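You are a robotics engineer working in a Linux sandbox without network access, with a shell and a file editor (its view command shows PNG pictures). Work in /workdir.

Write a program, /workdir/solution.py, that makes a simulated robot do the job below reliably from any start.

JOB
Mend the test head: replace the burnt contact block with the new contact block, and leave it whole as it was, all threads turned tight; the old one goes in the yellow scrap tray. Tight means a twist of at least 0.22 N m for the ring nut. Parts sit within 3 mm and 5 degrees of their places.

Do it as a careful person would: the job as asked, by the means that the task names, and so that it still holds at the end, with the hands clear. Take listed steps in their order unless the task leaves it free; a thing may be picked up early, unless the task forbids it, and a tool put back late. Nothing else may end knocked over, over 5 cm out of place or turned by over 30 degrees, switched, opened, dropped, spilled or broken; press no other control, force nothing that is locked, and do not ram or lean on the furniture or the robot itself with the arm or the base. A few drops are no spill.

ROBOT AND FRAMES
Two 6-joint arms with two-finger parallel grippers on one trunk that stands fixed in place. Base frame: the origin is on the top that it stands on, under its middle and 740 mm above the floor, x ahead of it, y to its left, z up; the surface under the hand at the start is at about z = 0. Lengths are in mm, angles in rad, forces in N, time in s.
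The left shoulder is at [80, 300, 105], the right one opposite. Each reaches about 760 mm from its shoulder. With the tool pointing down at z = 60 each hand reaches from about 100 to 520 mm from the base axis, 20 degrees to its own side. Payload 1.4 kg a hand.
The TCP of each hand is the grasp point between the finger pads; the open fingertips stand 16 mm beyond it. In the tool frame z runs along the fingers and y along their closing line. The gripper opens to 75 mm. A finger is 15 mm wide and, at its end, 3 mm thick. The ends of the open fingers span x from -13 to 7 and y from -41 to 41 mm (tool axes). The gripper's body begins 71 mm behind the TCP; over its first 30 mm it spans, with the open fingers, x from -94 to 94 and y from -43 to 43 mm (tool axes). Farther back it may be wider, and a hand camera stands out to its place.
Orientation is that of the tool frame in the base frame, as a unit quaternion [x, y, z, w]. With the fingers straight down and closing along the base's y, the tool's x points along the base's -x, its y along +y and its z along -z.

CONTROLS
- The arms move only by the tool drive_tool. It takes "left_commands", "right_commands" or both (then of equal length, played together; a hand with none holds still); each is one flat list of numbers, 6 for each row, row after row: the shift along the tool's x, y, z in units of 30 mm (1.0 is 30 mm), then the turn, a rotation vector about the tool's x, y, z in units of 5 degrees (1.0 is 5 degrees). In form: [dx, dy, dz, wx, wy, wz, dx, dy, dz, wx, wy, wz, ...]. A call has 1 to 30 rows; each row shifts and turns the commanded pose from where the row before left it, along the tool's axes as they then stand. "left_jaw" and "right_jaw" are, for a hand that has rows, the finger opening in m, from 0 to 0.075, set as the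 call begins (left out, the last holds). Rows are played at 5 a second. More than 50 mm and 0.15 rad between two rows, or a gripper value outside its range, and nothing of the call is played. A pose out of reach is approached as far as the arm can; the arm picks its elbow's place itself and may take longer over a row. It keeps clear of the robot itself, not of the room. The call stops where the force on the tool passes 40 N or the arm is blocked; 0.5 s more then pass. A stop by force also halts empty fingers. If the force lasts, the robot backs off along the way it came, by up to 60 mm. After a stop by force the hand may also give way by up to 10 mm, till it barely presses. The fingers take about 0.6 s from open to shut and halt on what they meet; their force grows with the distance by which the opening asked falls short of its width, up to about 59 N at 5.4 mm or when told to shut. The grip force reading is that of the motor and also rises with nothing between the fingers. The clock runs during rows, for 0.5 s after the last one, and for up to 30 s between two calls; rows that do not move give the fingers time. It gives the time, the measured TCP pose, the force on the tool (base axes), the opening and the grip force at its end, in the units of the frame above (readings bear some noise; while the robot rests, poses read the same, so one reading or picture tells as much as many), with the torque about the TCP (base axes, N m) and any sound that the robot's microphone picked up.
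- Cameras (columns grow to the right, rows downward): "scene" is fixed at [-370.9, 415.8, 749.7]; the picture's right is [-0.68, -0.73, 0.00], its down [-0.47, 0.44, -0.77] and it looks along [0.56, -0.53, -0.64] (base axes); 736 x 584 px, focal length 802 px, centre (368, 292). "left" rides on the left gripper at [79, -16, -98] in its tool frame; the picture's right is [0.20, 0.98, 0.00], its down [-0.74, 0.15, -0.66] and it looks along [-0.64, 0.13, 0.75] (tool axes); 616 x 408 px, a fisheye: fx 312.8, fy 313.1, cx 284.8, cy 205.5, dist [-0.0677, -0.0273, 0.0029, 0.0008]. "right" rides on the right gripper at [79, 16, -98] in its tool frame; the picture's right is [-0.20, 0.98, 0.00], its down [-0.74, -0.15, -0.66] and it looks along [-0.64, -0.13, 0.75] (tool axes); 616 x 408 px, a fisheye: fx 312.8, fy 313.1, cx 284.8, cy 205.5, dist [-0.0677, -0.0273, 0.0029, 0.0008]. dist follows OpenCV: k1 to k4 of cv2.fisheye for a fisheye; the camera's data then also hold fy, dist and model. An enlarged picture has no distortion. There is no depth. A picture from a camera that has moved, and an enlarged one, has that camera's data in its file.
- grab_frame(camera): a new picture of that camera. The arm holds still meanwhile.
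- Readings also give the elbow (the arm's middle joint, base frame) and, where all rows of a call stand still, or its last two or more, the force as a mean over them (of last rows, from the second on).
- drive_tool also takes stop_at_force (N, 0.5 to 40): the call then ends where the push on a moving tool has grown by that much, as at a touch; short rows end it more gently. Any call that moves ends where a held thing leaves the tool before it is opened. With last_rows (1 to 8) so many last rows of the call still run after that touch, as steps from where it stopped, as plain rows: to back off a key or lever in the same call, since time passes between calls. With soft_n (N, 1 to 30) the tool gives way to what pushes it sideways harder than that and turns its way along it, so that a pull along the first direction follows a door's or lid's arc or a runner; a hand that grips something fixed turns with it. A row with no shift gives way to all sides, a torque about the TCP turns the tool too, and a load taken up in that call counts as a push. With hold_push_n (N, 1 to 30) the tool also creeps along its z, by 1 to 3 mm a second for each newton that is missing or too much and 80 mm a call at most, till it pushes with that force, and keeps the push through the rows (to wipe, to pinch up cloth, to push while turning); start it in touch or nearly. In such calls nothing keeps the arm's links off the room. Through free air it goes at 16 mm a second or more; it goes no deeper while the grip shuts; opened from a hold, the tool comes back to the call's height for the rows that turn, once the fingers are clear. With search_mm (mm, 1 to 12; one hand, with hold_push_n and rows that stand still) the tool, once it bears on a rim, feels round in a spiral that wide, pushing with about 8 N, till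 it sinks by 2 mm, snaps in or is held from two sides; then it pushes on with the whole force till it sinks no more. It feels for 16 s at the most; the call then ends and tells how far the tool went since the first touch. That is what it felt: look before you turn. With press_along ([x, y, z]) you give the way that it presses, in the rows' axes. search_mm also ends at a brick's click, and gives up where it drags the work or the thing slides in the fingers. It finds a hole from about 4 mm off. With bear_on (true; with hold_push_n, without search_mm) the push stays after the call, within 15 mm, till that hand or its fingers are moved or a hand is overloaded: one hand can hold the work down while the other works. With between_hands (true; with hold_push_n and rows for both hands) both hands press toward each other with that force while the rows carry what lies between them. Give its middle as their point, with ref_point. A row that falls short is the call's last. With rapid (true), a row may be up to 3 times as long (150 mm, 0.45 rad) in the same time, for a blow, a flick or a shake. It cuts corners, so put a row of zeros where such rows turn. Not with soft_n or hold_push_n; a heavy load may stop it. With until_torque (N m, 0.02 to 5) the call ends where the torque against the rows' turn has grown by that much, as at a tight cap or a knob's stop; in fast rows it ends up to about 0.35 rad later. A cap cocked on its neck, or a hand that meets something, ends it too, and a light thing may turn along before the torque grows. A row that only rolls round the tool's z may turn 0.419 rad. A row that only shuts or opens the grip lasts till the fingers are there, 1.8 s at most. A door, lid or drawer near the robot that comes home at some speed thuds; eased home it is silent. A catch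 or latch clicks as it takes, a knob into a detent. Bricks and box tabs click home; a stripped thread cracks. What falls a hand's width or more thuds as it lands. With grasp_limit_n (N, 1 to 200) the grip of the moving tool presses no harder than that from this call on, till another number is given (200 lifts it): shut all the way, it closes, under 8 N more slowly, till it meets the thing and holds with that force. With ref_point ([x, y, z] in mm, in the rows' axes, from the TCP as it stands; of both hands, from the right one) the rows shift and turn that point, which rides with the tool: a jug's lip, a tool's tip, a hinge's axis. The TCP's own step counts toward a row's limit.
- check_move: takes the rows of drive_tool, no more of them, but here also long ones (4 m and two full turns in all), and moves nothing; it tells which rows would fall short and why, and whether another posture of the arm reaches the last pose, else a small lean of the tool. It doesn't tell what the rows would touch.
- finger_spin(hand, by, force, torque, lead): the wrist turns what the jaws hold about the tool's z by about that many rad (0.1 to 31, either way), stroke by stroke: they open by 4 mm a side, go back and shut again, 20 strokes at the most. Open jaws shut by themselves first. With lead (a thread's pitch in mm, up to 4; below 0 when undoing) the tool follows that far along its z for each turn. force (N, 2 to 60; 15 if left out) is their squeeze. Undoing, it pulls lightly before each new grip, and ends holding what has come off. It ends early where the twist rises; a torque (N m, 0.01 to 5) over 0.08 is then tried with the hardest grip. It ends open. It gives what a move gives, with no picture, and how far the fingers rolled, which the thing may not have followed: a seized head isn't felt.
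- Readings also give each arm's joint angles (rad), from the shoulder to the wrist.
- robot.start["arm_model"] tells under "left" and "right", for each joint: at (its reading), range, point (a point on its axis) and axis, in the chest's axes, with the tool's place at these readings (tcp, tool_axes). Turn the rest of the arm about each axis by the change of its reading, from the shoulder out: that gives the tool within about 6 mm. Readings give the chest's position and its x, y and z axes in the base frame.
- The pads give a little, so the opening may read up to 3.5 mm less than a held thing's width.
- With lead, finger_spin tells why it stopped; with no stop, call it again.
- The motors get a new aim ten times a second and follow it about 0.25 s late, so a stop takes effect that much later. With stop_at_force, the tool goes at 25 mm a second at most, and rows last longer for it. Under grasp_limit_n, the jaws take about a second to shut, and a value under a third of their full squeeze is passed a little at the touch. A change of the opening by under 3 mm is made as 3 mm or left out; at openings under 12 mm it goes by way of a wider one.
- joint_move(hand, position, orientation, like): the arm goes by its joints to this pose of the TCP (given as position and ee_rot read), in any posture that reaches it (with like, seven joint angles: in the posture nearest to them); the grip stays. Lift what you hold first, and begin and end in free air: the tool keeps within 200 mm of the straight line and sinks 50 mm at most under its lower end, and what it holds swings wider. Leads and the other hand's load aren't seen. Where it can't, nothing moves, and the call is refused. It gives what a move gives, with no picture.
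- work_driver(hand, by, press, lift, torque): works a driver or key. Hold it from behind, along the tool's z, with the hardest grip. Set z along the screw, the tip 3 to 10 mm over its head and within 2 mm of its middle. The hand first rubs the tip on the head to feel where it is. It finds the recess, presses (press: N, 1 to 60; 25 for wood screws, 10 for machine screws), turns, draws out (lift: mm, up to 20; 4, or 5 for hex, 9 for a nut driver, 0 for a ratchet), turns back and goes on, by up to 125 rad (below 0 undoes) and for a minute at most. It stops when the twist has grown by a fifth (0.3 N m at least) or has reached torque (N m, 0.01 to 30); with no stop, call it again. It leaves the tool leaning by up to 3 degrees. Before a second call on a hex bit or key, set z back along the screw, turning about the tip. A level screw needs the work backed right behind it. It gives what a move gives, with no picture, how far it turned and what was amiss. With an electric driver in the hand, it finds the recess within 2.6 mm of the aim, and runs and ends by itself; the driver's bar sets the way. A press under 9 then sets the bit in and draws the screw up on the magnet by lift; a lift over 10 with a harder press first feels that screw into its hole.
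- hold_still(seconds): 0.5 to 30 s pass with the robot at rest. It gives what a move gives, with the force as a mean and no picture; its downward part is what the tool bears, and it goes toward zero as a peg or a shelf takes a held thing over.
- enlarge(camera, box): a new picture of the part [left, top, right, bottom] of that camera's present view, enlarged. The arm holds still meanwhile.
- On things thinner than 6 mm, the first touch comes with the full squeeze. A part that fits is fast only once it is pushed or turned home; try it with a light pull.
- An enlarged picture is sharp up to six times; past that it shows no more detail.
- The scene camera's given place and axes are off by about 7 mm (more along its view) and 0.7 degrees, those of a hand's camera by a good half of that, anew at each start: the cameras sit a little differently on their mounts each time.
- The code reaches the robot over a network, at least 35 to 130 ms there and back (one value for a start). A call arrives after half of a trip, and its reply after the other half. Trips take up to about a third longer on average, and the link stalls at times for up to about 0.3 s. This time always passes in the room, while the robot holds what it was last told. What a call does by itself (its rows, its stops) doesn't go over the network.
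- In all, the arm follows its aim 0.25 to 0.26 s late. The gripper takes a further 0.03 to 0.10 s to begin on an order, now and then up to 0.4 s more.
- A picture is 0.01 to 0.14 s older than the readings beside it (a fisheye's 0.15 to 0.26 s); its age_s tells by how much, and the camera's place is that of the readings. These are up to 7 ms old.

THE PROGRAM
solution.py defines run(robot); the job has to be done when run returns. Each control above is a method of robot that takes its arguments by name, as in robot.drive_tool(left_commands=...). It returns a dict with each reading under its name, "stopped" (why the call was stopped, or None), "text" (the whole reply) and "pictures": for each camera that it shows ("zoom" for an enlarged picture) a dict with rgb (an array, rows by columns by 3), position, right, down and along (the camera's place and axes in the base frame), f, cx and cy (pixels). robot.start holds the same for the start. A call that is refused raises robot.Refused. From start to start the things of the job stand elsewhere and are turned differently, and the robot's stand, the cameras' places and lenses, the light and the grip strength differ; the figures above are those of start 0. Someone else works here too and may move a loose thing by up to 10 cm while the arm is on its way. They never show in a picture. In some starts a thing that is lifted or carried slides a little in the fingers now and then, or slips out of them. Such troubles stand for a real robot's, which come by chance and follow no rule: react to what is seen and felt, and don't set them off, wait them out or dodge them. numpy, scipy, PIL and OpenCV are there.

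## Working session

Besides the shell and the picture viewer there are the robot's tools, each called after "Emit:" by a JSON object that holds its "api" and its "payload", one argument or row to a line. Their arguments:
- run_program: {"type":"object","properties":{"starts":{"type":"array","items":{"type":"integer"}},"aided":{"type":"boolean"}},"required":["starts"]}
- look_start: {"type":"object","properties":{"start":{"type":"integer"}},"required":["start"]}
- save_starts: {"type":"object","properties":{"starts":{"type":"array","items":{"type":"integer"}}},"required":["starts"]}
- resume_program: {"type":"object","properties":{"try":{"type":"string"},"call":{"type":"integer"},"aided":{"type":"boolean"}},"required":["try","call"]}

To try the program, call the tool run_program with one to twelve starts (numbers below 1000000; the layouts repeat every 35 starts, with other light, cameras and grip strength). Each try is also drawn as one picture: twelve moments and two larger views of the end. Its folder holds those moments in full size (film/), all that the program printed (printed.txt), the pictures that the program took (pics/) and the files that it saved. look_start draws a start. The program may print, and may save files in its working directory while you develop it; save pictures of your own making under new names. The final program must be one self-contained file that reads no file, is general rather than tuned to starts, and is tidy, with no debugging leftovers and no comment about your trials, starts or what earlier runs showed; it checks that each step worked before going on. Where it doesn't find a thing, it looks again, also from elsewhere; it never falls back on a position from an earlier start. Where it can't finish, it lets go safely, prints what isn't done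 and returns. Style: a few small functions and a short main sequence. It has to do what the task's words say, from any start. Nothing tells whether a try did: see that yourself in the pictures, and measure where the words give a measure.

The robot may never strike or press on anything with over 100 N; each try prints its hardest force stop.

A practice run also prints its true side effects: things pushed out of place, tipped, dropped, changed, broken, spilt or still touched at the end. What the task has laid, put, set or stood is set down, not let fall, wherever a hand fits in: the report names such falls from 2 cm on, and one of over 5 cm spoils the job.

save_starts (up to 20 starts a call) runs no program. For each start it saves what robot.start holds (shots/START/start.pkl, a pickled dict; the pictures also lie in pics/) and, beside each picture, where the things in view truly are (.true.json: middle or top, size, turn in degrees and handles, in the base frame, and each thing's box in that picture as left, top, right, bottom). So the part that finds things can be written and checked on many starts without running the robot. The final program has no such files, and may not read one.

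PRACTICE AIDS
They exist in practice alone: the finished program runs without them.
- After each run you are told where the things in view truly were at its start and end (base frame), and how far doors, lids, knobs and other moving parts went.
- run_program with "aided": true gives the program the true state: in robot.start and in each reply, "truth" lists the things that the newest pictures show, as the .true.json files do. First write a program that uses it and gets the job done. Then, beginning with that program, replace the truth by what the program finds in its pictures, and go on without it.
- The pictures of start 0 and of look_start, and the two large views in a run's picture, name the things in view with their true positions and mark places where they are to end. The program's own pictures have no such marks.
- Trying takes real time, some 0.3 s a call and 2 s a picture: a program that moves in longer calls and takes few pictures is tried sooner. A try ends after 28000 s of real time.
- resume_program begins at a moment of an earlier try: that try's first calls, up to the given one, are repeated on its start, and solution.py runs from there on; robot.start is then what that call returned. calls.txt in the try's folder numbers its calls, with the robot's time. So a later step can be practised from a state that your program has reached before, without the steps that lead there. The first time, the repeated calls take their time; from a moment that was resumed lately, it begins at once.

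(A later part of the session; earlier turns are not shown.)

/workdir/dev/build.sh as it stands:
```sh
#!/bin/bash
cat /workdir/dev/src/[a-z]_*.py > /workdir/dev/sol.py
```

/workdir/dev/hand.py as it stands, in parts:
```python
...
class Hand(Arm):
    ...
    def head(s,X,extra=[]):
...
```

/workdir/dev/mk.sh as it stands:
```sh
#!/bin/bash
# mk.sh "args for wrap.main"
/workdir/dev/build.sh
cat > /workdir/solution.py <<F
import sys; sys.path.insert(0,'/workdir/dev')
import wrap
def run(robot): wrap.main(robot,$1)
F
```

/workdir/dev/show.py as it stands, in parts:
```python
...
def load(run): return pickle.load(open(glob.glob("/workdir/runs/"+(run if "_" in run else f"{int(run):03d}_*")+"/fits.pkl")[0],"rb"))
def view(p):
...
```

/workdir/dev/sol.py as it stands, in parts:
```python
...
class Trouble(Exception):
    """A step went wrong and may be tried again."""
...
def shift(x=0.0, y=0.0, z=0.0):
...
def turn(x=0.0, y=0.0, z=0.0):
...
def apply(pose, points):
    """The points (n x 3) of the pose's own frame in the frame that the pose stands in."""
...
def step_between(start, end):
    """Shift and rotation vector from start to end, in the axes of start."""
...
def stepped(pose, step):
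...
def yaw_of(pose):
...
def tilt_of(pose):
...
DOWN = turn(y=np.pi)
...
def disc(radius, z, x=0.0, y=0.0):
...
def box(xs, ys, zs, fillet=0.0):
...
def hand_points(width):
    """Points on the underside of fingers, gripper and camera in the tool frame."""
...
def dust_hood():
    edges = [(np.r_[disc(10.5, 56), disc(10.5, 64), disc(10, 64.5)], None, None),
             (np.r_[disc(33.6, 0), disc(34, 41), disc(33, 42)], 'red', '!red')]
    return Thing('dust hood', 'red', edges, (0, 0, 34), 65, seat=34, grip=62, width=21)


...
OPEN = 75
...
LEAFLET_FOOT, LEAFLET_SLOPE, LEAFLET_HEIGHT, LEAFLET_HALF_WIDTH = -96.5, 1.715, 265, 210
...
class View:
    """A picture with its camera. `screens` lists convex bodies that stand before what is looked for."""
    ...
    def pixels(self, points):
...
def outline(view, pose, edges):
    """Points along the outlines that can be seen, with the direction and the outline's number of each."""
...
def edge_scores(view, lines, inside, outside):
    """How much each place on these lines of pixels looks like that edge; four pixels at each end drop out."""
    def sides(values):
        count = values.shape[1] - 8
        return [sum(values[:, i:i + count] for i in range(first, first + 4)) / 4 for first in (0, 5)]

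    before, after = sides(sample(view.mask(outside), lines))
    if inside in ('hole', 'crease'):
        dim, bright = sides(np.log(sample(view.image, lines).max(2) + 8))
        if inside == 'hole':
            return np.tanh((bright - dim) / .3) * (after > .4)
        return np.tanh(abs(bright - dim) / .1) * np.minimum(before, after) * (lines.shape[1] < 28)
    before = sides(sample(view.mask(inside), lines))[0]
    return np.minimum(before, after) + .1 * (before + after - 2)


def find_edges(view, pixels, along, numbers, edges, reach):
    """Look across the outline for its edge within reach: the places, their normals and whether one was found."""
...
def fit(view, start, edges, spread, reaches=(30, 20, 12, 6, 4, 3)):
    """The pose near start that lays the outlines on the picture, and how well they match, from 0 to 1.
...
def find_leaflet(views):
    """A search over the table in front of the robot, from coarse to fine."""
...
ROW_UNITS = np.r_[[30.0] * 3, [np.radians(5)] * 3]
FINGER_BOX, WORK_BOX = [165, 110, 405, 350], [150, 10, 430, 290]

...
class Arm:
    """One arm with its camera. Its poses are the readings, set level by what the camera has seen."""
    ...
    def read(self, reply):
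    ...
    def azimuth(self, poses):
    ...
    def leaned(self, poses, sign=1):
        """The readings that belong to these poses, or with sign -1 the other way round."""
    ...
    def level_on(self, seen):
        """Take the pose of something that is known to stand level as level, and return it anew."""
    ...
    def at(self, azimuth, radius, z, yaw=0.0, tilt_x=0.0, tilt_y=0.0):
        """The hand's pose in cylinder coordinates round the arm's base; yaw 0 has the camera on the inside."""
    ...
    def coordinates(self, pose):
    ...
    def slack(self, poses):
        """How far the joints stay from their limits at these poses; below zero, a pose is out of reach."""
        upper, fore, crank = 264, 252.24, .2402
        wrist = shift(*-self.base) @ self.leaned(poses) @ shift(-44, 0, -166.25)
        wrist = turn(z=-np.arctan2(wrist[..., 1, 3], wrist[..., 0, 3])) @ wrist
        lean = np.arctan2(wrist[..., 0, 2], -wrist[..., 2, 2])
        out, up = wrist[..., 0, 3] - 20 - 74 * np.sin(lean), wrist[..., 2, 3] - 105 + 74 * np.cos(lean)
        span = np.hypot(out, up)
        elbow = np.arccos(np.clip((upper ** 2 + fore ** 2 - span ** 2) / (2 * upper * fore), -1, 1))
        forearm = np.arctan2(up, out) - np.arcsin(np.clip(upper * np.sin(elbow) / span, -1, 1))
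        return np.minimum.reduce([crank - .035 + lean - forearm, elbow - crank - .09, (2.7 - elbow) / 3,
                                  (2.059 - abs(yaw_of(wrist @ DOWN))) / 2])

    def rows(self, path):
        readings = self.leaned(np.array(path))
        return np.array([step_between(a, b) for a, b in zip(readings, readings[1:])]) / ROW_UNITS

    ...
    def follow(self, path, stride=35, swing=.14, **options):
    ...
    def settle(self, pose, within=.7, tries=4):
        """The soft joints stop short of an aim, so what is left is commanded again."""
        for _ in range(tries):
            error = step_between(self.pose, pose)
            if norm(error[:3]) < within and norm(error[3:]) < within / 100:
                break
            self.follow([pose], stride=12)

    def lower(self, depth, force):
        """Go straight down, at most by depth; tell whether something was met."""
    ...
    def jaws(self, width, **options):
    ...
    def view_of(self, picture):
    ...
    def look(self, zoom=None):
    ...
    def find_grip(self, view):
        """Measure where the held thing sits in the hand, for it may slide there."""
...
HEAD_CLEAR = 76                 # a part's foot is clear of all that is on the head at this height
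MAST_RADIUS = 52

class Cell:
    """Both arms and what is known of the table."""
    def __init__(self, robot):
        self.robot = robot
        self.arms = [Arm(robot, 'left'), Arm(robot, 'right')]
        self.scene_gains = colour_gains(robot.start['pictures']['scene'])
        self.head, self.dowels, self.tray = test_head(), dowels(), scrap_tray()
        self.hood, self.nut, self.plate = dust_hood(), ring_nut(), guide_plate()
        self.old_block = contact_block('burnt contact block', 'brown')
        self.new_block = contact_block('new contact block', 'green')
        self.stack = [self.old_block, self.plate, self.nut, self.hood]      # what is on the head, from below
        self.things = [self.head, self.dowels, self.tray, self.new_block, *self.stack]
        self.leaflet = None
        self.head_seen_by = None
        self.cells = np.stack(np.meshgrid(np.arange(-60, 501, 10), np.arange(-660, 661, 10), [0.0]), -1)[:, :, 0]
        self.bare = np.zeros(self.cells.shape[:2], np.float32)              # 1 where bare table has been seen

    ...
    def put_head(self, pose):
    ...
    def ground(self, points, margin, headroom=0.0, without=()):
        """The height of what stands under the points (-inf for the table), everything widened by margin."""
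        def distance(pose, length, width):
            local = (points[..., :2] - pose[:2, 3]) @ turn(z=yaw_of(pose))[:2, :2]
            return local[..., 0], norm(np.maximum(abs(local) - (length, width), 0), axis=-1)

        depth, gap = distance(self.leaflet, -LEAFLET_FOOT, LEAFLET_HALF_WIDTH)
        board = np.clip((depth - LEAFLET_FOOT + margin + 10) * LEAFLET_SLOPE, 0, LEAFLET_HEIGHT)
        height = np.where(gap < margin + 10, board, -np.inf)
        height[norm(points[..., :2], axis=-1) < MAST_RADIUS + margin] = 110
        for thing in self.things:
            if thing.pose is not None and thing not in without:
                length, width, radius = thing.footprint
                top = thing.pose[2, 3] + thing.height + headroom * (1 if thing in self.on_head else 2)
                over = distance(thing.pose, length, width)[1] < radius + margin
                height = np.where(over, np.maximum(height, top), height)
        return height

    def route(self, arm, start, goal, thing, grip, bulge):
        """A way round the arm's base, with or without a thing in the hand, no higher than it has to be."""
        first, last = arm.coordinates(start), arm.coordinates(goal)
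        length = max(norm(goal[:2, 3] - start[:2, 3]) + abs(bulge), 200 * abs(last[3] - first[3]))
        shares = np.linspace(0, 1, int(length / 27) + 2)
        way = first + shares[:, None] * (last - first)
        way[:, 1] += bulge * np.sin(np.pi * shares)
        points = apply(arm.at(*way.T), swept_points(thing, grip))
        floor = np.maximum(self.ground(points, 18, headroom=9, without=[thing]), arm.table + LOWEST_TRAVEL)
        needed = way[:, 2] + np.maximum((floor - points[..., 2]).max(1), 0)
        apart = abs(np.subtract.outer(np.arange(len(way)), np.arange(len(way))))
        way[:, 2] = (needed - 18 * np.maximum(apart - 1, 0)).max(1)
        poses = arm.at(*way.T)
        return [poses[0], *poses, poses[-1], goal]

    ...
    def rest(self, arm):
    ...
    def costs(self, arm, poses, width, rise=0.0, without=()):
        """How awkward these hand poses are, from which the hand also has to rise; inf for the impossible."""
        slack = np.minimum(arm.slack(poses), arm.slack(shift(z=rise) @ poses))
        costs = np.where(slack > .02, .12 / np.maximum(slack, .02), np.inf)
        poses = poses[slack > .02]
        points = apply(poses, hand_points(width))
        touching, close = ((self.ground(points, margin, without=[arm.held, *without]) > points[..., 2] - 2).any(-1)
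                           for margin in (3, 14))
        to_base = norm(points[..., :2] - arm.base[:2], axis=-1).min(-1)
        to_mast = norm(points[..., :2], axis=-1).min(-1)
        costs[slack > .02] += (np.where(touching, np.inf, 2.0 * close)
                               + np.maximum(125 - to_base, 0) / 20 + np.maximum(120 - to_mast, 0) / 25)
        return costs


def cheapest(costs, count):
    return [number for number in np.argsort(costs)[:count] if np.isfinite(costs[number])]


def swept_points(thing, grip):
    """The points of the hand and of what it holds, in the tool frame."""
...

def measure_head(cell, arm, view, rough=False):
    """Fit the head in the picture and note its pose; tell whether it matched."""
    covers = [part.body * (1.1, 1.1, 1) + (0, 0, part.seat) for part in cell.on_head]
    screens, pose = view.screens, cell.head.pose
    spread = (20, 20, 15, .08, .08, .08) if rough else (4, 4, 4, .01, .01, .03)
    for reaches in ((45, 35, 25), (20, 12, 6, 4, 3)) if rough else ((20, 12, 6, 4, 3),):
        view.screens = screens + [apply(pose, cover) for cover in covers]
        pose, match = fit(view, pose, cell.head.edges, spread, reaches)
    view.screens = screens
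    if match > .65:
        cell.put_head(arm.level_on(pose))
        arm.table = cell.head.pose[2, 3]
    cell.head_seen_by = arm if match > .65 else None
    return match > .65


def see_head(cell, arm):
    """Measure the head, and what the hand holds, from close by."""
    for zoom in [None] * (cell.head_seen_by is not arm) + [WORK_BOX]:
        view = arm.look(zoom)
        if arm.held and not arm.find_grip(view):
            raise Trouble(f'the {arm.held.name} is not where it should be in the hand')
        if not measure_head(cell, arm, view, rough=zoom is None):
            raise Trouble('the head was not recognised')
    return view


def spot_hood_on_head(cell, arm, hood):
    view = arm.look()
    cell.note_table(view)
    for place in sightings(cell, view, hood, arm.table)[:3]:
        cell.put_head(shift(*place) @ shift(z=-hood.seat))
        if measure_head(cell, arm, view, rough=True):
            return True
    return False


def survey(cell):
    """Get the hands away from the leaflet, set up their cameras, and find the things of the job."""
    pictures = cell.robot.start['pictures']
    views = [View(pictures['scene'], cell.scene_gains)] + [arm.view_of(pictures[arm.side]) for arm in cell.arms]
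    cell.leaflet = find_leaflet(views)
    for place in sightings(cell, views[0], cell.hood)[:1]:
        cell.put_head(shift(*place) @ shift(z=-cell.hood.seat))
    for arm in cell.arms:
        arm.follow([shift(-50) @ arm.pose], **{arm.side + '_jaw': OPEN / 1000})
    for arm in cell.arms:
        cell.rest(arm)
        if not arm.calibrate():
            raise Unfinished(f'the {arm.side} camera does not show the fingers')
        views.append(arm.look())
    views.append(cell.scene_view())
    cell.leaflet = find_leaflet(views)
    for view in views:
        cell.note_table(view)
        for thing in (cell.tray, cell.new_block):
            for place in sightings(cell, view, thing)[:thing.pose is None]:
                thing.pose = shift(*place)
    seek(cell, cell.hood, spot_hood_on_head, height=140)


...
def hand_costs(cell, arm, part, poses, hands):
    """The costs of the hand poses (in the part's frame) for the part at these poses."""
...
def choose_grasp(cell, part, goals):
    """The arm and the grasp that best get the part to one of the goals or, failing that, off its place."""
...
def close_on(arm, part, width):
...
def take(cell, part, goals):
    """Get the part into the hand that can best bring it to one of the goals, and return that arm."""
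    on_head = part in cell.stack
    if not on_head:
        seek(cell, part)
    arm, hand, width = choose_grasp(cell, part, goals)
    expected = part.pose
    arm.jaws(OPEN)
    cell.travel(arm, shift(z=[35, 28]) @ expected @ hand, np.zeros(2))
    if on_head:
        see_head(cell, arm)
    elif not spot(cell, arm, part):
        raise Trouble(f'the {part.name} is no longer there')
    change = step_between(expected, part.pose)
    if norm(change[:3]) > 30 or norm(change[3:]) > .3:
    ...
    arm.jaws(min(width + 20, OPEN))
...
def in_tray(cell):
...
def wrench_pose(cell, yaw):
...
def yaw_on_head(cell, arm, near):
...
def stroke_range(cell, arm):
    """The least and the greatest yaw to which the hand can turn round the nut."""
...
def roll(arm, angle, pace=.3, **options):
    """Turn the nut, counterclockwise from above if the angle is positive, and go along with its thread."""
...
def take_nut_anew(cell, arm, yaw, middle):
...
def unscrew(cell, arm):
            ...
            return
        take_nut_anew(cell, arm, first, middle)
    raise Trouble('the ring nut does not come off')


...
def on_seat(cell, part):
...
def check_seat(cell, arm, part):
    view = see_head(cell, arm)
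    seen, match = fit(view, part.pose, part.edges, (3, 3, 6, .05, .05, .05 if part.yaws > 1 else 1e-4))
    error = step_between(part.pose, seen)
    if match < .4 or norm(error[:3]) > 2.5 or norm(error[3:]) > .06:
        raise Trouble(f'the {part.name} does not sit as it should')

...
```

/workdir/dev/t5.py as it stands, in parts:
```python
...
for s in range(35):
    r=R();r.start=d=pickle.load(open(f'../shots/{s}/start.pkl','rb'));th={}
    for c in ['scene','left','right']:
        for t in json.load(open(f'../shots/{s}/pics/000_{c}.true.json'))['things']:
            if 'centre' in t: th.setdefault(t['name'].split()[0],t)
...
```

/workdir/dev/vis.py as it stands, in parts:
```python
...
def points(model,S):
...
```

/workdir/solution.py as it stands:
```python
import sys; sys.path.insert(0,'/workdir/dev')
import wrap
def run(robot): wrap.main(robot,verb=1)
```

View /workdir/dev/m.png

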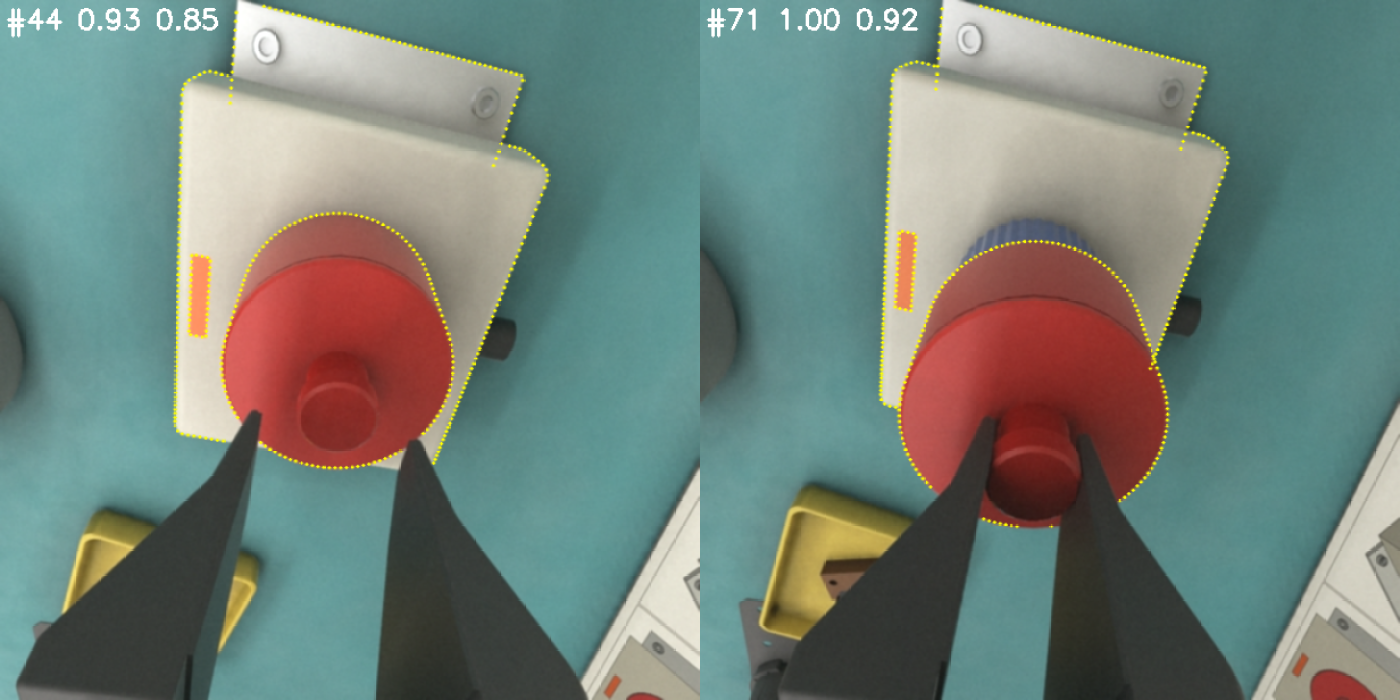

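```bash
cd /workdir/dev; cat > t6.py <<'E'
from sol import *
import show
from scipy.optimize import least_squares
np.set_printoptions(precision=2,suppress=True,linewidth=170)
D=[]
for run in ('022_start1','022_start2','022_start12'):
    P,F=show.load(run)
    f=[f for f in F if f['edges'][0][1]=='orange' and P[f['id']]['pic'].get('dist') is None and f['match']>.8][0]
    v=show.view(P[f['id']]);v.screens=f['screens'][:4];D.append((v,f['pose']@shift(z=34)));print(run,f['id'])
def model(p): return [dust_hood().edges[0],(np.r_[disc(p[0],p[3]),disc(p[1],p[2]-1),disc(p[1]-1,p[2])],'red','!red')]
p=np.array([33.6,34,42,0])
for v,T in D:
    s,m=fit(v,T,model(p),(3,3,6,.05,.05,1e-4));print(step_between(T,s)*[1,1,1,57,57,57],m)
for it in range(3):
    E=[]
    for v,T in D:
        pts,dirs,num=outline(v,T,model(p));px=v.pixels(apply(T,pts));al=v.pixels(apply(T,pts+.1*dirs))-px;al/=norm(al,axis=1,keepdims=True)
        pl,n,f=find_edges(v,px,al,num,model(p),6);E.append((v,T,pts[f],pl[f],n[f]))
    def res(q):
        o=[]
        for v,T,pts,pl,n in E:
            sh=(pts[:,2]-p[3])/(p[2]-p[3]);r=norm(pts[:,:2],axis=1)
            dr=(q[0]-p[0])*(1-sh)+(q[1]-p[1])*sh
            Q=np.c_[pts[:,:2]*((r+dr)/r)[:,None],q[3]+sh*(q[2]-q[3])]
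            o.append(((v.pixels(apply(T,Q))-pl)*n).sum(1))
        return np.r_[np.concatenate(o),q[3]*1]
    r=least_squares(res,p,loss='soft_l1');p=r.x;print(p,np.std(r.fun))
for v,T in D:
    s,m=fit(v,T,model(p),(3,3,6,.05,.05,1e-4));print(step_between(T,s)*[1,1,1,57,57,57],m)
E
python3 t6.py
```

```text
022_start1 9
022_start2 9
022_start12 9
[-0.04  0.77  0.66  1.5   0.36  0.  ] 0.8091603053435114
[-0.01 -0.67  0.58 -1.4   0.08 -0.  ] 0.8951048951048951
[ 0.05  0.78  0.81  1.45 -0.16  0.  ] 0.8405797101449274
[32.01 33.98 42.78 -9.92] 1.4696227531553565
[32.25 33.88 42.6  -8.77] 1.5602847846001426
[32.09 33.91 42.62 -9.56] 1.5886888153379868
[ 0.04 -0.17 -0.05 -0.48  0.13 -0.  ] 0.8384615384615386
[ 0.02 -0.06 -0.04 -0.08  0.01 -0.  ] 0.8309859154929576
[ 0.16  0.01  0.14 -0.21 -0.32 -0.  ] 0.8102189781021898
```

```bash
cd /workdir/dev; sed -i 's/q\[3\]\*1\]/q[3]*1000]/' t6.py; python3 t6.py | tail -4; cat >> t6.py <<'E'
for p in ([34,34,43,0],[34,34,42.6,0]):
  for v,T in D:
    s,m=fit(v,T,model(p),(3,3,6,.05,.05,1e-4));print(p,step_between(T,s)*[1,1,1,57,57,57],m)
E
python3 t6.py | tail -6
```

```text
[33.77 33.84 42.71 -0.  ] 2.0058621608488147
[0.03 0.38 0.26 0.35 0.14 0.  ] 0.8091603053435114
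[-0.04 -0.31  0.16 -0.31  0.14 -0.  ] 0.8881118881118881
[ 0.    0.41  0.4   0.32 -0.03  0.  ] 0.8478260869565217
[34, 34, 43, 0] [ 0.13 -0.12 -0.82  0.14  0.11  0.  ] 0.8015267175572519
[34, 34, 43, 0] [-0.06  0.16 -0.85 -0.11  0.16 -0.  ] 0.8881118881118881
[34, 34, 43, 0] [-0.05 -0.07 -0.64  0.11  0.01  0.  ] 0.8405797101449274
[34, 34, 42.6, 0] [ 0.1  -0.   -0.36  0.33  0.15  0.  ] 0.8015267175572519
[34, 34, 42.6, 0] [-0.07  0.06 -0.4  -0.27  0.17 -0.  ] 0.8881118881118881
[34, 34, 42.6, 0] [-0.06  0.04 -0.18  0.28  0.02  0.  ] 0.8405797101449274
```

```bash
cd /workdir/dev; python3 show.py 022_start1 2 700 24 26
```

```text
(no output)
```

View /workdir/dev/m.png

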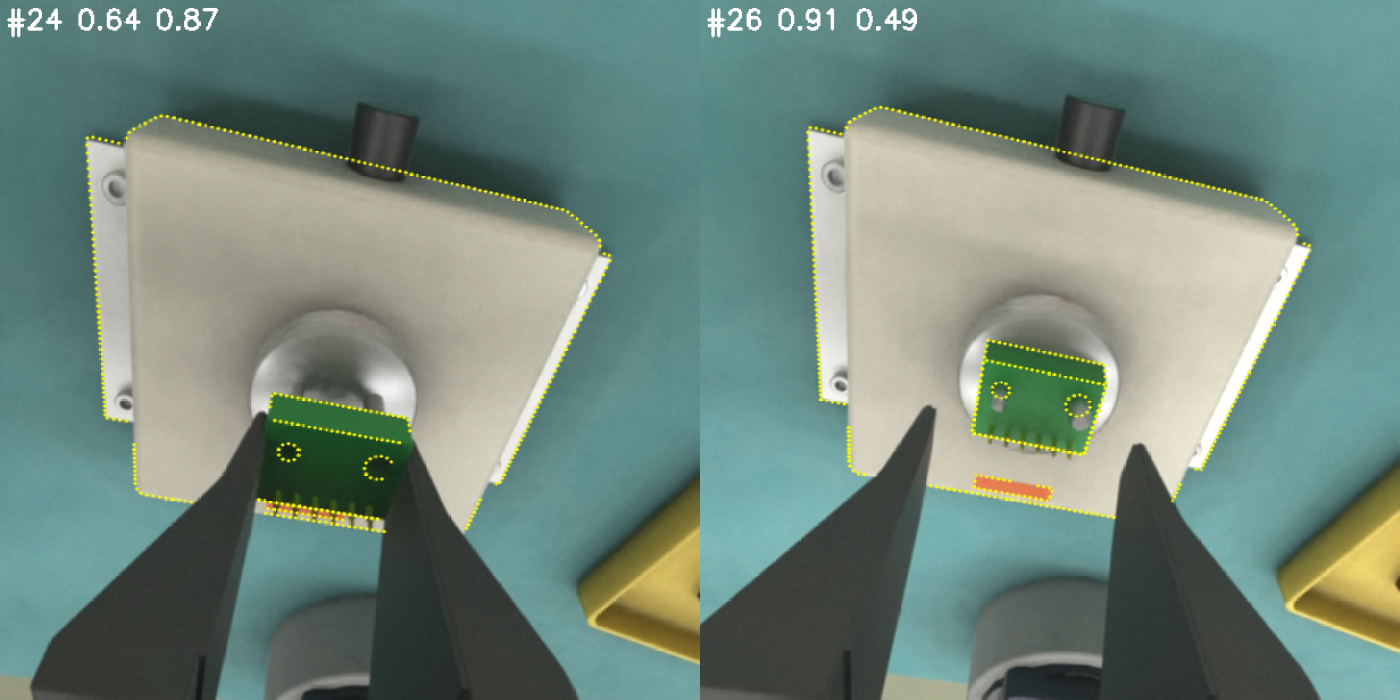

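```bash
cd /workdir/dev; python3 - <<'E'
def sub(p,*pairs):
    p='src/'+p+'.py';s=open(p).read()
    for a,b in pairs:
        assert s.count(a)==1,(p,a,s.count(a))
        s=s.replace(a,b)
    open(p,'w').write(s)
sub('a_head',("np.r_[disc(33.6, 0), disc(34, 41), disc(33, 42)]","np.r_[disc(34, 0), disc(34, 41.6), disc(33, 42.6)]"))
sub('b_vision',("np.tanh((bright - dim) / .3)","np.tanh((bright - dim) / .2)"))
sub('c_arm',
("FINGER_BOX, WORK_BOX","WRIST = shift(-44, 0, -166.25)\nWRIST_MOTOR = box((40, 72, 105), (-32, 0, 32), (-31, 35))      # it sticks out from the wrist, away from the base\nFINGER_BOX, WORK_BOX"),
("self.leaned(poses) @ shift(-44, 0, -166.25)","self.leaned(poses) @ WRIST"),
("    def rows(self, path):",'''    def hull_points(self, poses, points):
        """These points of the tool frame and those of the wrist's motor, for the hand at each of the poses."""
        wrist = poses @ WRIST
        motor = apply(turn(z=self.azimuth(wrist)), WRIST_MOTOR) + wrist[..., None, :3, 3]
        return np.concatenate([apply(poses, points), motor], -2)

    def rows(self, path):'''))
sub('d_cell',
("MAST_RADIUS = 52","MAST_RADIUS, POLE_RADIUS = 52, 20"),
("        self.head_seen_by = None\n",""),
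("        height[norm(points[..., :2], axis=-1) < MAST_RADIUS + margin] = 110\n",
 "        height[norm(points[..., :2], axis=-1) < MAST_RADIUS + margin] = 110\n        height[to_pole(points) < POLE_RADIUS + min(margin, 14)] = 700\n"),
("points = apply(arm.at(*way.T), swept_points(thing, grip))","points = arm.hull_points(arm.at(*way.T), swept_points(thing, grip))"),
("points = apply(poses, hand_points(width))","points = arm.hull_points(poses, hand_points(width))"),
("to_mast = norm(points[..., :2], axis=-1).min(-1)","to_mast = to_pole(points).min(-1)"),
("np.maximum(120 - to_mast, 0) / 25)","np.maximum(110 - to_mast, 0) / 15)"),
("def cheapest(",'''def to_pole(points):
    """The distance from the middle of the robot's pole, which leans back."""
    return np.hypot(points[..., 0] + .32 * np.maximum(points[..., 2] - 70, 0), points[..., 1])


def cheapest('''))
s=open('src/e_find.py').read()
a=s.index('def measure_head');b=s.index('def spot_hood_on_head')
s=s[:a]+'''def measure_head(cell, arm, view, rough):
    """Fit the head in the picture and note its pose; tell whether it matched."""
    covers = [part.body * (1.1, 1.1, 1) + (0, 0, part.seat) for part in cell.on_head]
    screens, pose = view.screens, cell.head.pose
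    spread = (20, 20, 15, .08, .08, .08) if rough else (4, 4, 4, .02, .02, .03)
    for reaches in ((45, 35, 25), (20, 12, 6, 4, 3)) if rough else ((20, 12, 6, 4, 3),):
        view.screens = screens + [apply(pose, cover) for cover in covers]
        pose, match = fit(view, pose, cell.head.edges, spread, reaches)
    view.screens = screens
    if match > .65:
        cell.put_head(arm.level_on(pose))
        arm.table = cell.head.pose[2, 3]
    return match > .65


def see_head(cell, arm, rough=False):
    """Measure the head and what the hand holds: finely in an enlarged picture, roughly in a whole one."""
    for whole in (rough, True):
        view = arm.look(None if whole else WORK_BOX)
        if arm.held and not arm.find_grip(view):
            raise Trouble(f'the {arm.held.name} is not where it should be in the hand')
        if measure_head(cell, arm, view, whole):
            return view
    raise Trouble('the head was not recognised')


'''+s[b:]
open('src/e_find.py','w').write(s)
sub('e_find',
('''def survey(cell):''','''def back_away(cell, arm):
    """Get a hand clear of the leaflet, beside which or before which it may stand."""
    depth, across = (inv(cell.leaflet) @ arm.pose)[:2, 3]
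    beside = depth > LEAFLET_FOOT + 20 and abs(across) < LEAFLET_HALF_WIDTH + 140
    aside, back = np.sign(across) * 60 * beside * cell.leaflet[:3, 1], -70 * cell.leaflet[:3, 0]
    arm.follow([shift(*aside) @ arm.pose, shift(*aside + back) @ arm.pose], **{arm.side + '_jaw': OPEN / 1000})


def survey(cell):'''),
("        arm.follow([shift(-50) @ arm.pose], **{arm.side + '_jaw': OPEN / 1000})\n","        back_away(cell, arm)\n"))
sub('f_steps',
("    if on_head:\n        see_head(cell, arm)\n","    if on_head:\n        see_head(cell, arm, rough=True)\n"),
("    see_head(cell, arm)\n    for depth in","    see_head(cell, arm, rough=True)\n    for depth in"),
('''    arm.jaws(OPEN)
    roll(arm, yaw - yaw_on_head(cell, arm, middle), pace=.4)
    arm.settle(wrench_pose(cell, yaw), within=1.5, tries=3)
    close_on(arm, cell.nut, cell.nut.width)
''','''    """Let go of the nut and take it at that yaw, or nearer the middle one if need be; return the yaw."""
    arm.jaws(OPEN)
    for yaw in np.linspace(yaw, middle, 5)[:3]:
        roll(arm, yaw - yaw_on_head(cell, arm, middle), pace=.4)
        if arm.settle(wrench_pose(cell, yaw), within=1.5, tries=3) < 4.5:
            break
    close_on(arm, cell.nut, cell.nut.width)
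    return yaw
'''),
("            return\n        take_nut_anew(cell, arm, first, middle)\n    raise Trouble('the ring nut does not come off')","            return\n        first = take_nut_anew(cell, arm, first, middle)\n    raise Trouble('the ring nut does not come off')"),
("        take_nut_anew(cell, arm, first, middle)\n    raise Trouble('the ring nut does not get","        first = take_nut_anew(cell, arm, first, middle)\n    raise Trouble('the ring nut does not get"),
('''    seen, match = fit(view, part.pose, part.edges, (3, 3, 6, .05, .05, .05 if part.yaws > 1 else 1e-4))
    error = step_between(part.pose, seen)
    if match < .4 or norm(error[:3]) > 2.5 or norm(error[3:]) > .06:''','''    edges = [edge for edge in part.edges if edge[1] != 'hole']
    seen, match = fit(view, part.pose, edges, (3, 3, 6, .05, .05, 1e-4 if part.width else .05))
    error = step_between(part.pose, seen)
    if match < .5 or norm(error[:2]) > 3 or abs(error[2]) > 2 or norm(error[3:]) > .06:'''))
sub('c_arm',('''so what is left is commanded again."""''','''so what is left is commanded again. Return the distance left."""'''),
('''            self.follow([pose], stride=12)
''','''            self.follow([pose], stride=12)
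        return norm(step_between(self.pose, pose)[:3])
'''))
E
cat > /workdir/dev/ed.py <<'E'
def sub(p,*pairs):
    p='/workdir/dev/src/'+p+'.py';s=open(p).read()
    for a,b in pairs:
        assert s.count(a)==1,(p,a,s.count(a))
        s=s.replace(a,b)
    open(p,'w').write(s)
E
./build.sh; cat > t7.py <<'E'
"""offline planning test with true poses"""
from sol import *
import pickle,json,sys
np.set_printoptions(precision=0,suppress=True,linewidth=170)
class R: pass
Arm.can_follow=lambda s,p:True
def drive(s,rows,**k):
    for r in rows: s.reading=stepped(s.reading,r*ROW_UNITS)
    s.resting=False
Arm.drive=drive
for s in range(35):
    r=R();r.start=d=pickle.load(open(f'../shots/{s}/start.pkl','rb'));th={}
    for c in ['scene','left','right']:
        for t in json.load(open(f'../shots/{s}/pics/000_{c}.true.json'))['things']:
            if 'centre' in t: th.setdefault(t['name'].split()[0],t)
    cell=Cell(r);V=[View(d['pictures']['scene'],cell.scene_gains)]+[a.view_of(d['pictures'][a.side]) for a in cell.arms]
    P=lambda n,z=0:shift(*th[n]['centre'][:2],z)@turn(z=np.radians(th[n]['yaw']+90))
    cell.leaflet=find_leaflet(V);cell.put_head(P('dust'));o=f'{s} head {cell.head.pose[:2,3]}'
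    try:
        for a in cell.arms: back_away(cell,a)
        for a in cell.arms: cell.rest(a)
        cell.leaflet=P('leaflet')
        if 'yellow' in th: cell.tray.pose=P('yellow')@turn(z=np.pi/2)
        if 'new' in th: cell.new_block.pose=P('new',th['new']['centre'][2]-10)
        for part in (cell.hood,cell.nut,cell.plate,cell.old_block,cell.new_block):
            goals=None
            if part is cell.old_block and cell.tray.pose is not None: goals=in_tray(cell)
            if part is cell.new_block: goals=on_seat(cell,part);o+=f' @{part.pose[:3,3]}' if part.pose is not None else ''
            if part.pose is None: continue
            a,h,w=choose_grasp(cell,part,goals)
            c=hand_costs(cell,a,part,part.pose,h[None])[0]
            o+=f' | {part.name[:4]} {a.side[0]} {np.degrees(yaw_of(h@DOWN)):.0f} t{np.degrees(tilt_of(h@DOWN)):.0f} c{c:.1f}'
            if goals is not None: o+=f'>{hand_costs(cell,a,part,goals,h).min():.1f}'
            if part is cell.nut: a.reading=part.pose@h;o+=f' {np.diff(np.degrees(stroke_range(cell,a)))}';a.reading=shift(z=45)@a.reading;a.resting=False
            if part in cell.stack: cell.stack.remove(part);part.pose=None
    except Trouble as t: o+=f' TROUBLE {t}'
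    print(o)
E
python3 t7.py
```

```text
0 head [125. -50.] | dust r 60 t0 c0.7 | ring r 45 t0 c1.7 [241.] | guid r 45 t0 c1.3 | burn r 90 t0 c2.0>0.3 @[186. 132.   0.] | new  l -90 t0 c0.3>1.5
1 head [175.  50.] | dust l -165 t0 c0.7 | ring l -30 t0 c0.4 [241.] | guid l 15 t0 c0.4 | burn l -90 t0 c0.4>1.1 @[ 22. 117.   0.] | new  l 0 t0 c5.5>0.9
2 head [175.   0.] | dust l 0 t0 c0.9 | ring l -105 t0 c0.5 [241.] | guid l -105 t0 c0.4 | burn r 90 t0 c0.4>0.7 @[255. 145.   8.] | new  l -90 t0 c0.3>0.4
3 head [175. 100.] | dust l -45 t0 c0.7 | ring l -90 t0 c0.4 [249.] | guid l -90 t0 c0.3 | burn r 0 t0 c0.9>0.3 @[186. -59.   0.] | new  r 180 t0 c1.2>1.0
4 head [175. 200.] | dust l 30 t0 c2.5 | ring l -105 t0 c2.1 [249.] | guid l -105 t0 c1.9 | burn l -90 t0 c3.1>0.5 @[ 58. 115.   0.] | new  l -90 t0 c2.9>3.1
5 head [175. 100.] | dust l -45 t0 c0.7 | ring l -90 t0 c0.4 [249.] | guid l -90 t0 c0.3 | burn l -90 t0 c0.4>1.6 @[263. 201.   0.] | new  l -90 t0 c0.3>0.4
6 head [175. -50.] | dust r 165 t0 c0.7 | ring r 30 t0 c0.4 [241.] | guid r -15 t0 c0.4 | burn r 90 t0 c0.4>0.3 @[229.  99.   0.] | new  r 0 t0 c1.4>0.9
7 head [175. 100.] | dust l -45 t0 c0.7 | ring l -90 t0 c0.4 [249.] | guid l -90 t0 c0.3 | burn r 0 t0 c0.9>0.3 @[333. 256.   0.] | new  l 0 t0 c0.4>0.4
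8 head [ 175. -200.] | dust r -30 t0 c2.5 | ring r 105 t0 c2.1 [249.] | guid r 105 t0 c1.9 | burn r 90 t0 c3.1>0.3 @[179. -82.   0.] | new  r 0 t0 c0.3>3.6
9 head [175. 100.] | dust l -45 t0 c0.7 | ring l -90 t0 c0.4 [249.] | guid l -90 t0 c0.3 | burn l -90 t0 c0.4>0.7 @[239. 312.   0.] | new  l 0 t0 c2.6>0.4
10 head [175. 100.] | dust l -45 t0 c0.7 | ring l -90 t0 c0.4 [249.] | guid l -90 t0 c0.3 | burn l -90 t0 c0.4>0.7 @[310. 104.   0.] | new  l 180 t0 c0.3>1.9
11 head [175.   0.] | dust l 0 t0 c0.9 | ring l -105 t0 c0.5 [241.] | guid l -105 t0 c0.4 | burn r 90 t0 c0.4>0.3 @[ 69. 151.   0.] | new  r 0 t0 c1.7>1.0
12 head [175. 200.] | dust l 30 t0 c2.5 | ring l -105 t0 c2.1 [249.] | guid l -105 t0 c1.9 | burn l -90 t0 c3.1>0.7 @[103. 509.   0.] | new  l 90 t0 c0.3>inf
13 head [175.   0.] | dust l 0 t0 c0.9 | ring l -105 t0 c0.5 [241.] | guid l -105 t0 c0.4 | burn r 90 t0 c0.4>0.3 @[292.   0.   0.] | new  r 180 t0 c2.5>1.8
14 head [175. 100.] | dust l -45 t0 c0.7 | ring l -90 t0 c0.4 [249.] | guid l -90 t0 c0.3 | burn r 0 t0 c0.9>0.3 @[228. 354.   0.] | new  l 180 t0 c1.9>1.9
15 head [175. 100.] | dust l -45 t0 c0.7 | ring l -90 t0 c0.4 [249.] | guid l -90 t0 c0.3 | burn l -90 t0 c0.4>0.6 @[187. 228.   0.] | new  l -90 t0 c2.0>0.4
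16 head [ 175. -100.] | dust r 45 t0 c0.7 | ring r 90 t0 c0.4 [249.] | guid r 90 t0 c0.3 | burn r 90 t0 c0.4>0.3 @[ 12. 100.   0.] | new  l 0 t29 c5.9>inf
17 head [175.   0.] | dust l 0 t0 c0.9 | ring l -105 t0 c0.5 [241.] | guid l -105 t0 c0.4 | burn r 90 t0 c0.4>0.3 @[ 94. 123.   0.] | new  l 180 t0 c5.3>1.8
18 head [175. 100.] | dust l -45 t0 c0.7 | ring l -90 t0 c0.4 [249.] | guid l -90 t0 c0.3 | burn l -90 t0 c0.4>0.8 @[293. 277.   0.] | new  l -90 t0 c0.3>0.4
19 head [175. 100.] | dust l -45 t0 c0.7 | ring l -90 t0 c0.4 [249.] | guid l -90 t0 c0.3 | burn r 0 t0 c0.9>0.3 @[273. 301.   0.] | new  l 180 t0 c0.9>1.9
20 head [175. 100.] | dust l -45 t0 c0.7 | ring l -90 t0 c0.4 [249.] | guid l -90 t0 c0.3 | burn l -90 t0 c0.4>2.5 @[310.  76.   0.] | new  l -90 t0 c0.4>0.4
21 head [ 175. -200.] | dust r -30 t0 c2.5 | ring r 105 t0 c2.1 [249.] | guid r 105 t0 c1.9 | burn r 90 t0 c3.1>0.3 @[ 98. -59.   0.] | new  l 0 t0 c5.6>inf
22 head [ 175. -100.] | dust r 45 t0 c0.7 | ring r 90 t0 c0.4 [249.] | guid r 90 t0 c0.3 | burn r 90 t0 c0.4>0.3 @[233. 141.   0.] | new  r 90 t0 c2.2>0.4
23 head [175. 200.] | dust l 30 t0 c2.5 | ring l -105 t0 c2.1 [249.] | guid l -105 t0 c1.9 | burn l -90 t0 c3.1>0.4 @[195. 350.   0.] | new  l 0 t0 c2.6>3.6
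24 head [ 175. -200.] | dust r -30 t0 c2.5 | ring r 105 t0 c2.1 [249.] | guid r 105 t0 c1.9 | burn r 90 t0 c3.1>0.3 @[ 34. -78.   0.] | new  r 180 t29 c8.5>inf
25 head [175. 100.] | dust l -45 t0 c0.7 | ring l -90 t0 c0.4 [249.] | guid l -90 t0 c0.3 | burn l -90 t0 c0.4>1.2 @[333.  67.   0.] | new  l -90 t0 c2.6>0.4
26 head [175.  50.] | dust l -165 t0 c0.7 | ring l -30 t0 c0.4 [241.] | guid l 15 t0 c0.4 | burn r 90 t0 c0.7>1.6 @[280.  70.   0.] | new  r 90 t0 c2.0>0.7
27 head [175.   0.] | dust l 0 t0 c0.9 | ring l -105 t0 c0.5 [241.] | guid l -105 t0 c0.4 | burn r 90 t0 c0.4>1.3 @[ 97. 133.   0.] | new  l 0 t0 c6.4>1.0
28 head [175.   0.] | dust l 0 t0 c0.9 | ring l -105 t0 c0.5 [241.] | guid l -105 t0 c0.4 | burn r 90 t0 c0.4>2.3 @[278. 185.   0.] | new  l 180 t0 c0.3>1.8
29 head [ 175. -200.] | dust r -30 t0 c2.5 | ring r 105 t0 c2.1 [249.] | guid r 105 t0 c1.9 | burn r 90 t0 c3.1>2.5 @[  62. -111.    0.] | new  r 0 t0 c3.5>3.6
30 head [175. -50.] | dust r 165 t0 c0.7 | ring r 30 t0 c0.4 [241.] | guid r -15 t0 c0.4 | burn r 90 t0 c0.4>0.3 @[ 51. 135.   0.] | new  r 90 t0 c2.4>0.4
31 head [175. 100.] | dust l -45 t0 c0.7 | ring l -90 t0 c0.4 [249.] | guid l -90 t0 c0.3 | burn r 0 t0 c0.9>0.3 @[287. 139.   0.] | new  l -90 t0 c2.3>0.4
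32 head [175. 100.] | dust l -45 t0 c0.7 | ring l -90 t0 c0.4 [249.] | guid l -90 t0 c0.3 | burn r 0 t0 c0.9>1.7 @[264. 234.   0.] | new  l -90 t0 c0.3>0.4
33 head [125.  50.] TROUBLE the left arm did not get out of the way
34 head [175. 200.] | dust l 30 t0 c2.5 | ring l -105 t0 c2.1 [249.] | guid l -105 t0 c1.9 | burn l -90 t0 c3.1>0.4 @[ 49. 487.   4.] | new  l 0 t0 c0.7>3.6
```

```bash
cd /workdir/dev; cat > t8.py <<'E'
exec(open('t7.py').read().split('for s in range(35)')[0])
for s in (33,0):
    r=R();r.start=d=pickle.load(open(f'../shots/{s}/start.pkl','rb'))
    cell=Cell(r);V=[View(d['pictures']['scene'],cell.scene_gains)]+[a.view_of(d['pictures'][a.side]) for a in cell.arms]
    cell.leaflet=find_leaflet(V);a=cell.arms[0];print(a.pose[:3,3],(inv(cell.leaflet)@a.pose)[:3,3],np.degrees(yaw_of(cell.leaflet)));back_away(cell,a);print(a.pose[:3,3],a.coordinates(a.pose)*[57,1,1,57,57,57])
    route=np.array(cell.route(a,a.pose,a.at(.6,235,135),None,None,0));print(route[:,:3,3]);print(a.slack(route)*100)
    p=a.hull_points(a.pose,hand_points(OPEN));print(apply(inv(cell.leaflet),p)[:,1].min())
E
python3 t8.py
```

```text
[393. 299. 120.] [ 49. 261. 120.] 20.62648062470964
[307. 331. 120.] [  7. 249. 120.  -7.  -0.   2.]
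[[307. 331. 213.]
 [307. 331. 213.]
 [300. 354. 213.]
 [291. 375. 195.]
 [281. 396. 177.]
 [268. 415. 159.]
 [254. 433. 141.]
 [254. 433. 141.]
 [254. 433. 135.]]
[-17. -17. -17.  -8.   0.   8.  16.  16.  18.]
226.58372861327993
[396. 300. 109.] [ 20. 272. 109.] 12.605071492878116
[314. 343. 109.] [ 10. 258. 109. -10.   0.   2.]
[[314. 343. 114.]
 [314. 343. 114.]
 [305. 363. 119.]
 [294. 383. 125.]
 [282. 401. 130.]
 [269. 418. 135.]
 [254. 433. 135.]
 [254. 433. 135.]
 [254. 433. 135.]]
[23. 23. 22. 20. 19. 17. 18. 18. 18.]
246.44538685495812
```

```bash
cd /workdir/dev; python3 - <<'E'
from ed import sub
sub('e_find',("np.sign(across) * 60 * beside","np.sign(across) * 80 * beside"))
sub('d_cell',("def route(self, arm, start, goal, thing, grip, bulge):","def route(self, arm, start, goal, thing, grip, bulge, margin):"),
("self.ground(points, 18, headroom=9","self.ground(points, margin, headroom=9"),
('''            for bulge in (0, -50, 50, -100, 100, -160):
                route = self.route(arm, path[-1], *leg, bulge)''','''            for bulge, margin in ((0, 18), (-50, 18), (50, 18), (-100, 18), (100, 18), (-160, 18), (0, 8), (-50, 8)):
                route = self.route(arm, path[-1], *leg, bulge, margin)'''))
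E
./mk.sh "verb=1"; python3 t7.py | grep -E "TROUBLE|^33"; cat > sum.sh <<'E'
#!/bin/bash
# sum.sh RUN : troubles and oddities of each start
for d in /workdir/runs/$1_start*; do echo "--- $(basename $d) $(grep -c 'held' $d/printed.txt) looks; $(tail -1 $d/printed.txt)"; grep -E "TROUBLE|Stopped|Error|odd|stop:|tighten|not clear" $d/printed.txt | grep -v "torque grew" | sed 's/   odd drive_tool//; s/approached as far as the arm can//' | cut -c1-${3:-140} | head -${2:-12}; done
E
chmod +x sum.sh
```

```text
33 head [125.  50.] | dust l -60 t0 c0.7 | ring l -45 t0 c1.7 [241.] | guid l -45 t0 c1.3 | burn l -90 t0 c2.0>1.1 @[  9. 174.   8.] | new  l -90 t0 c5.2>2.0
```

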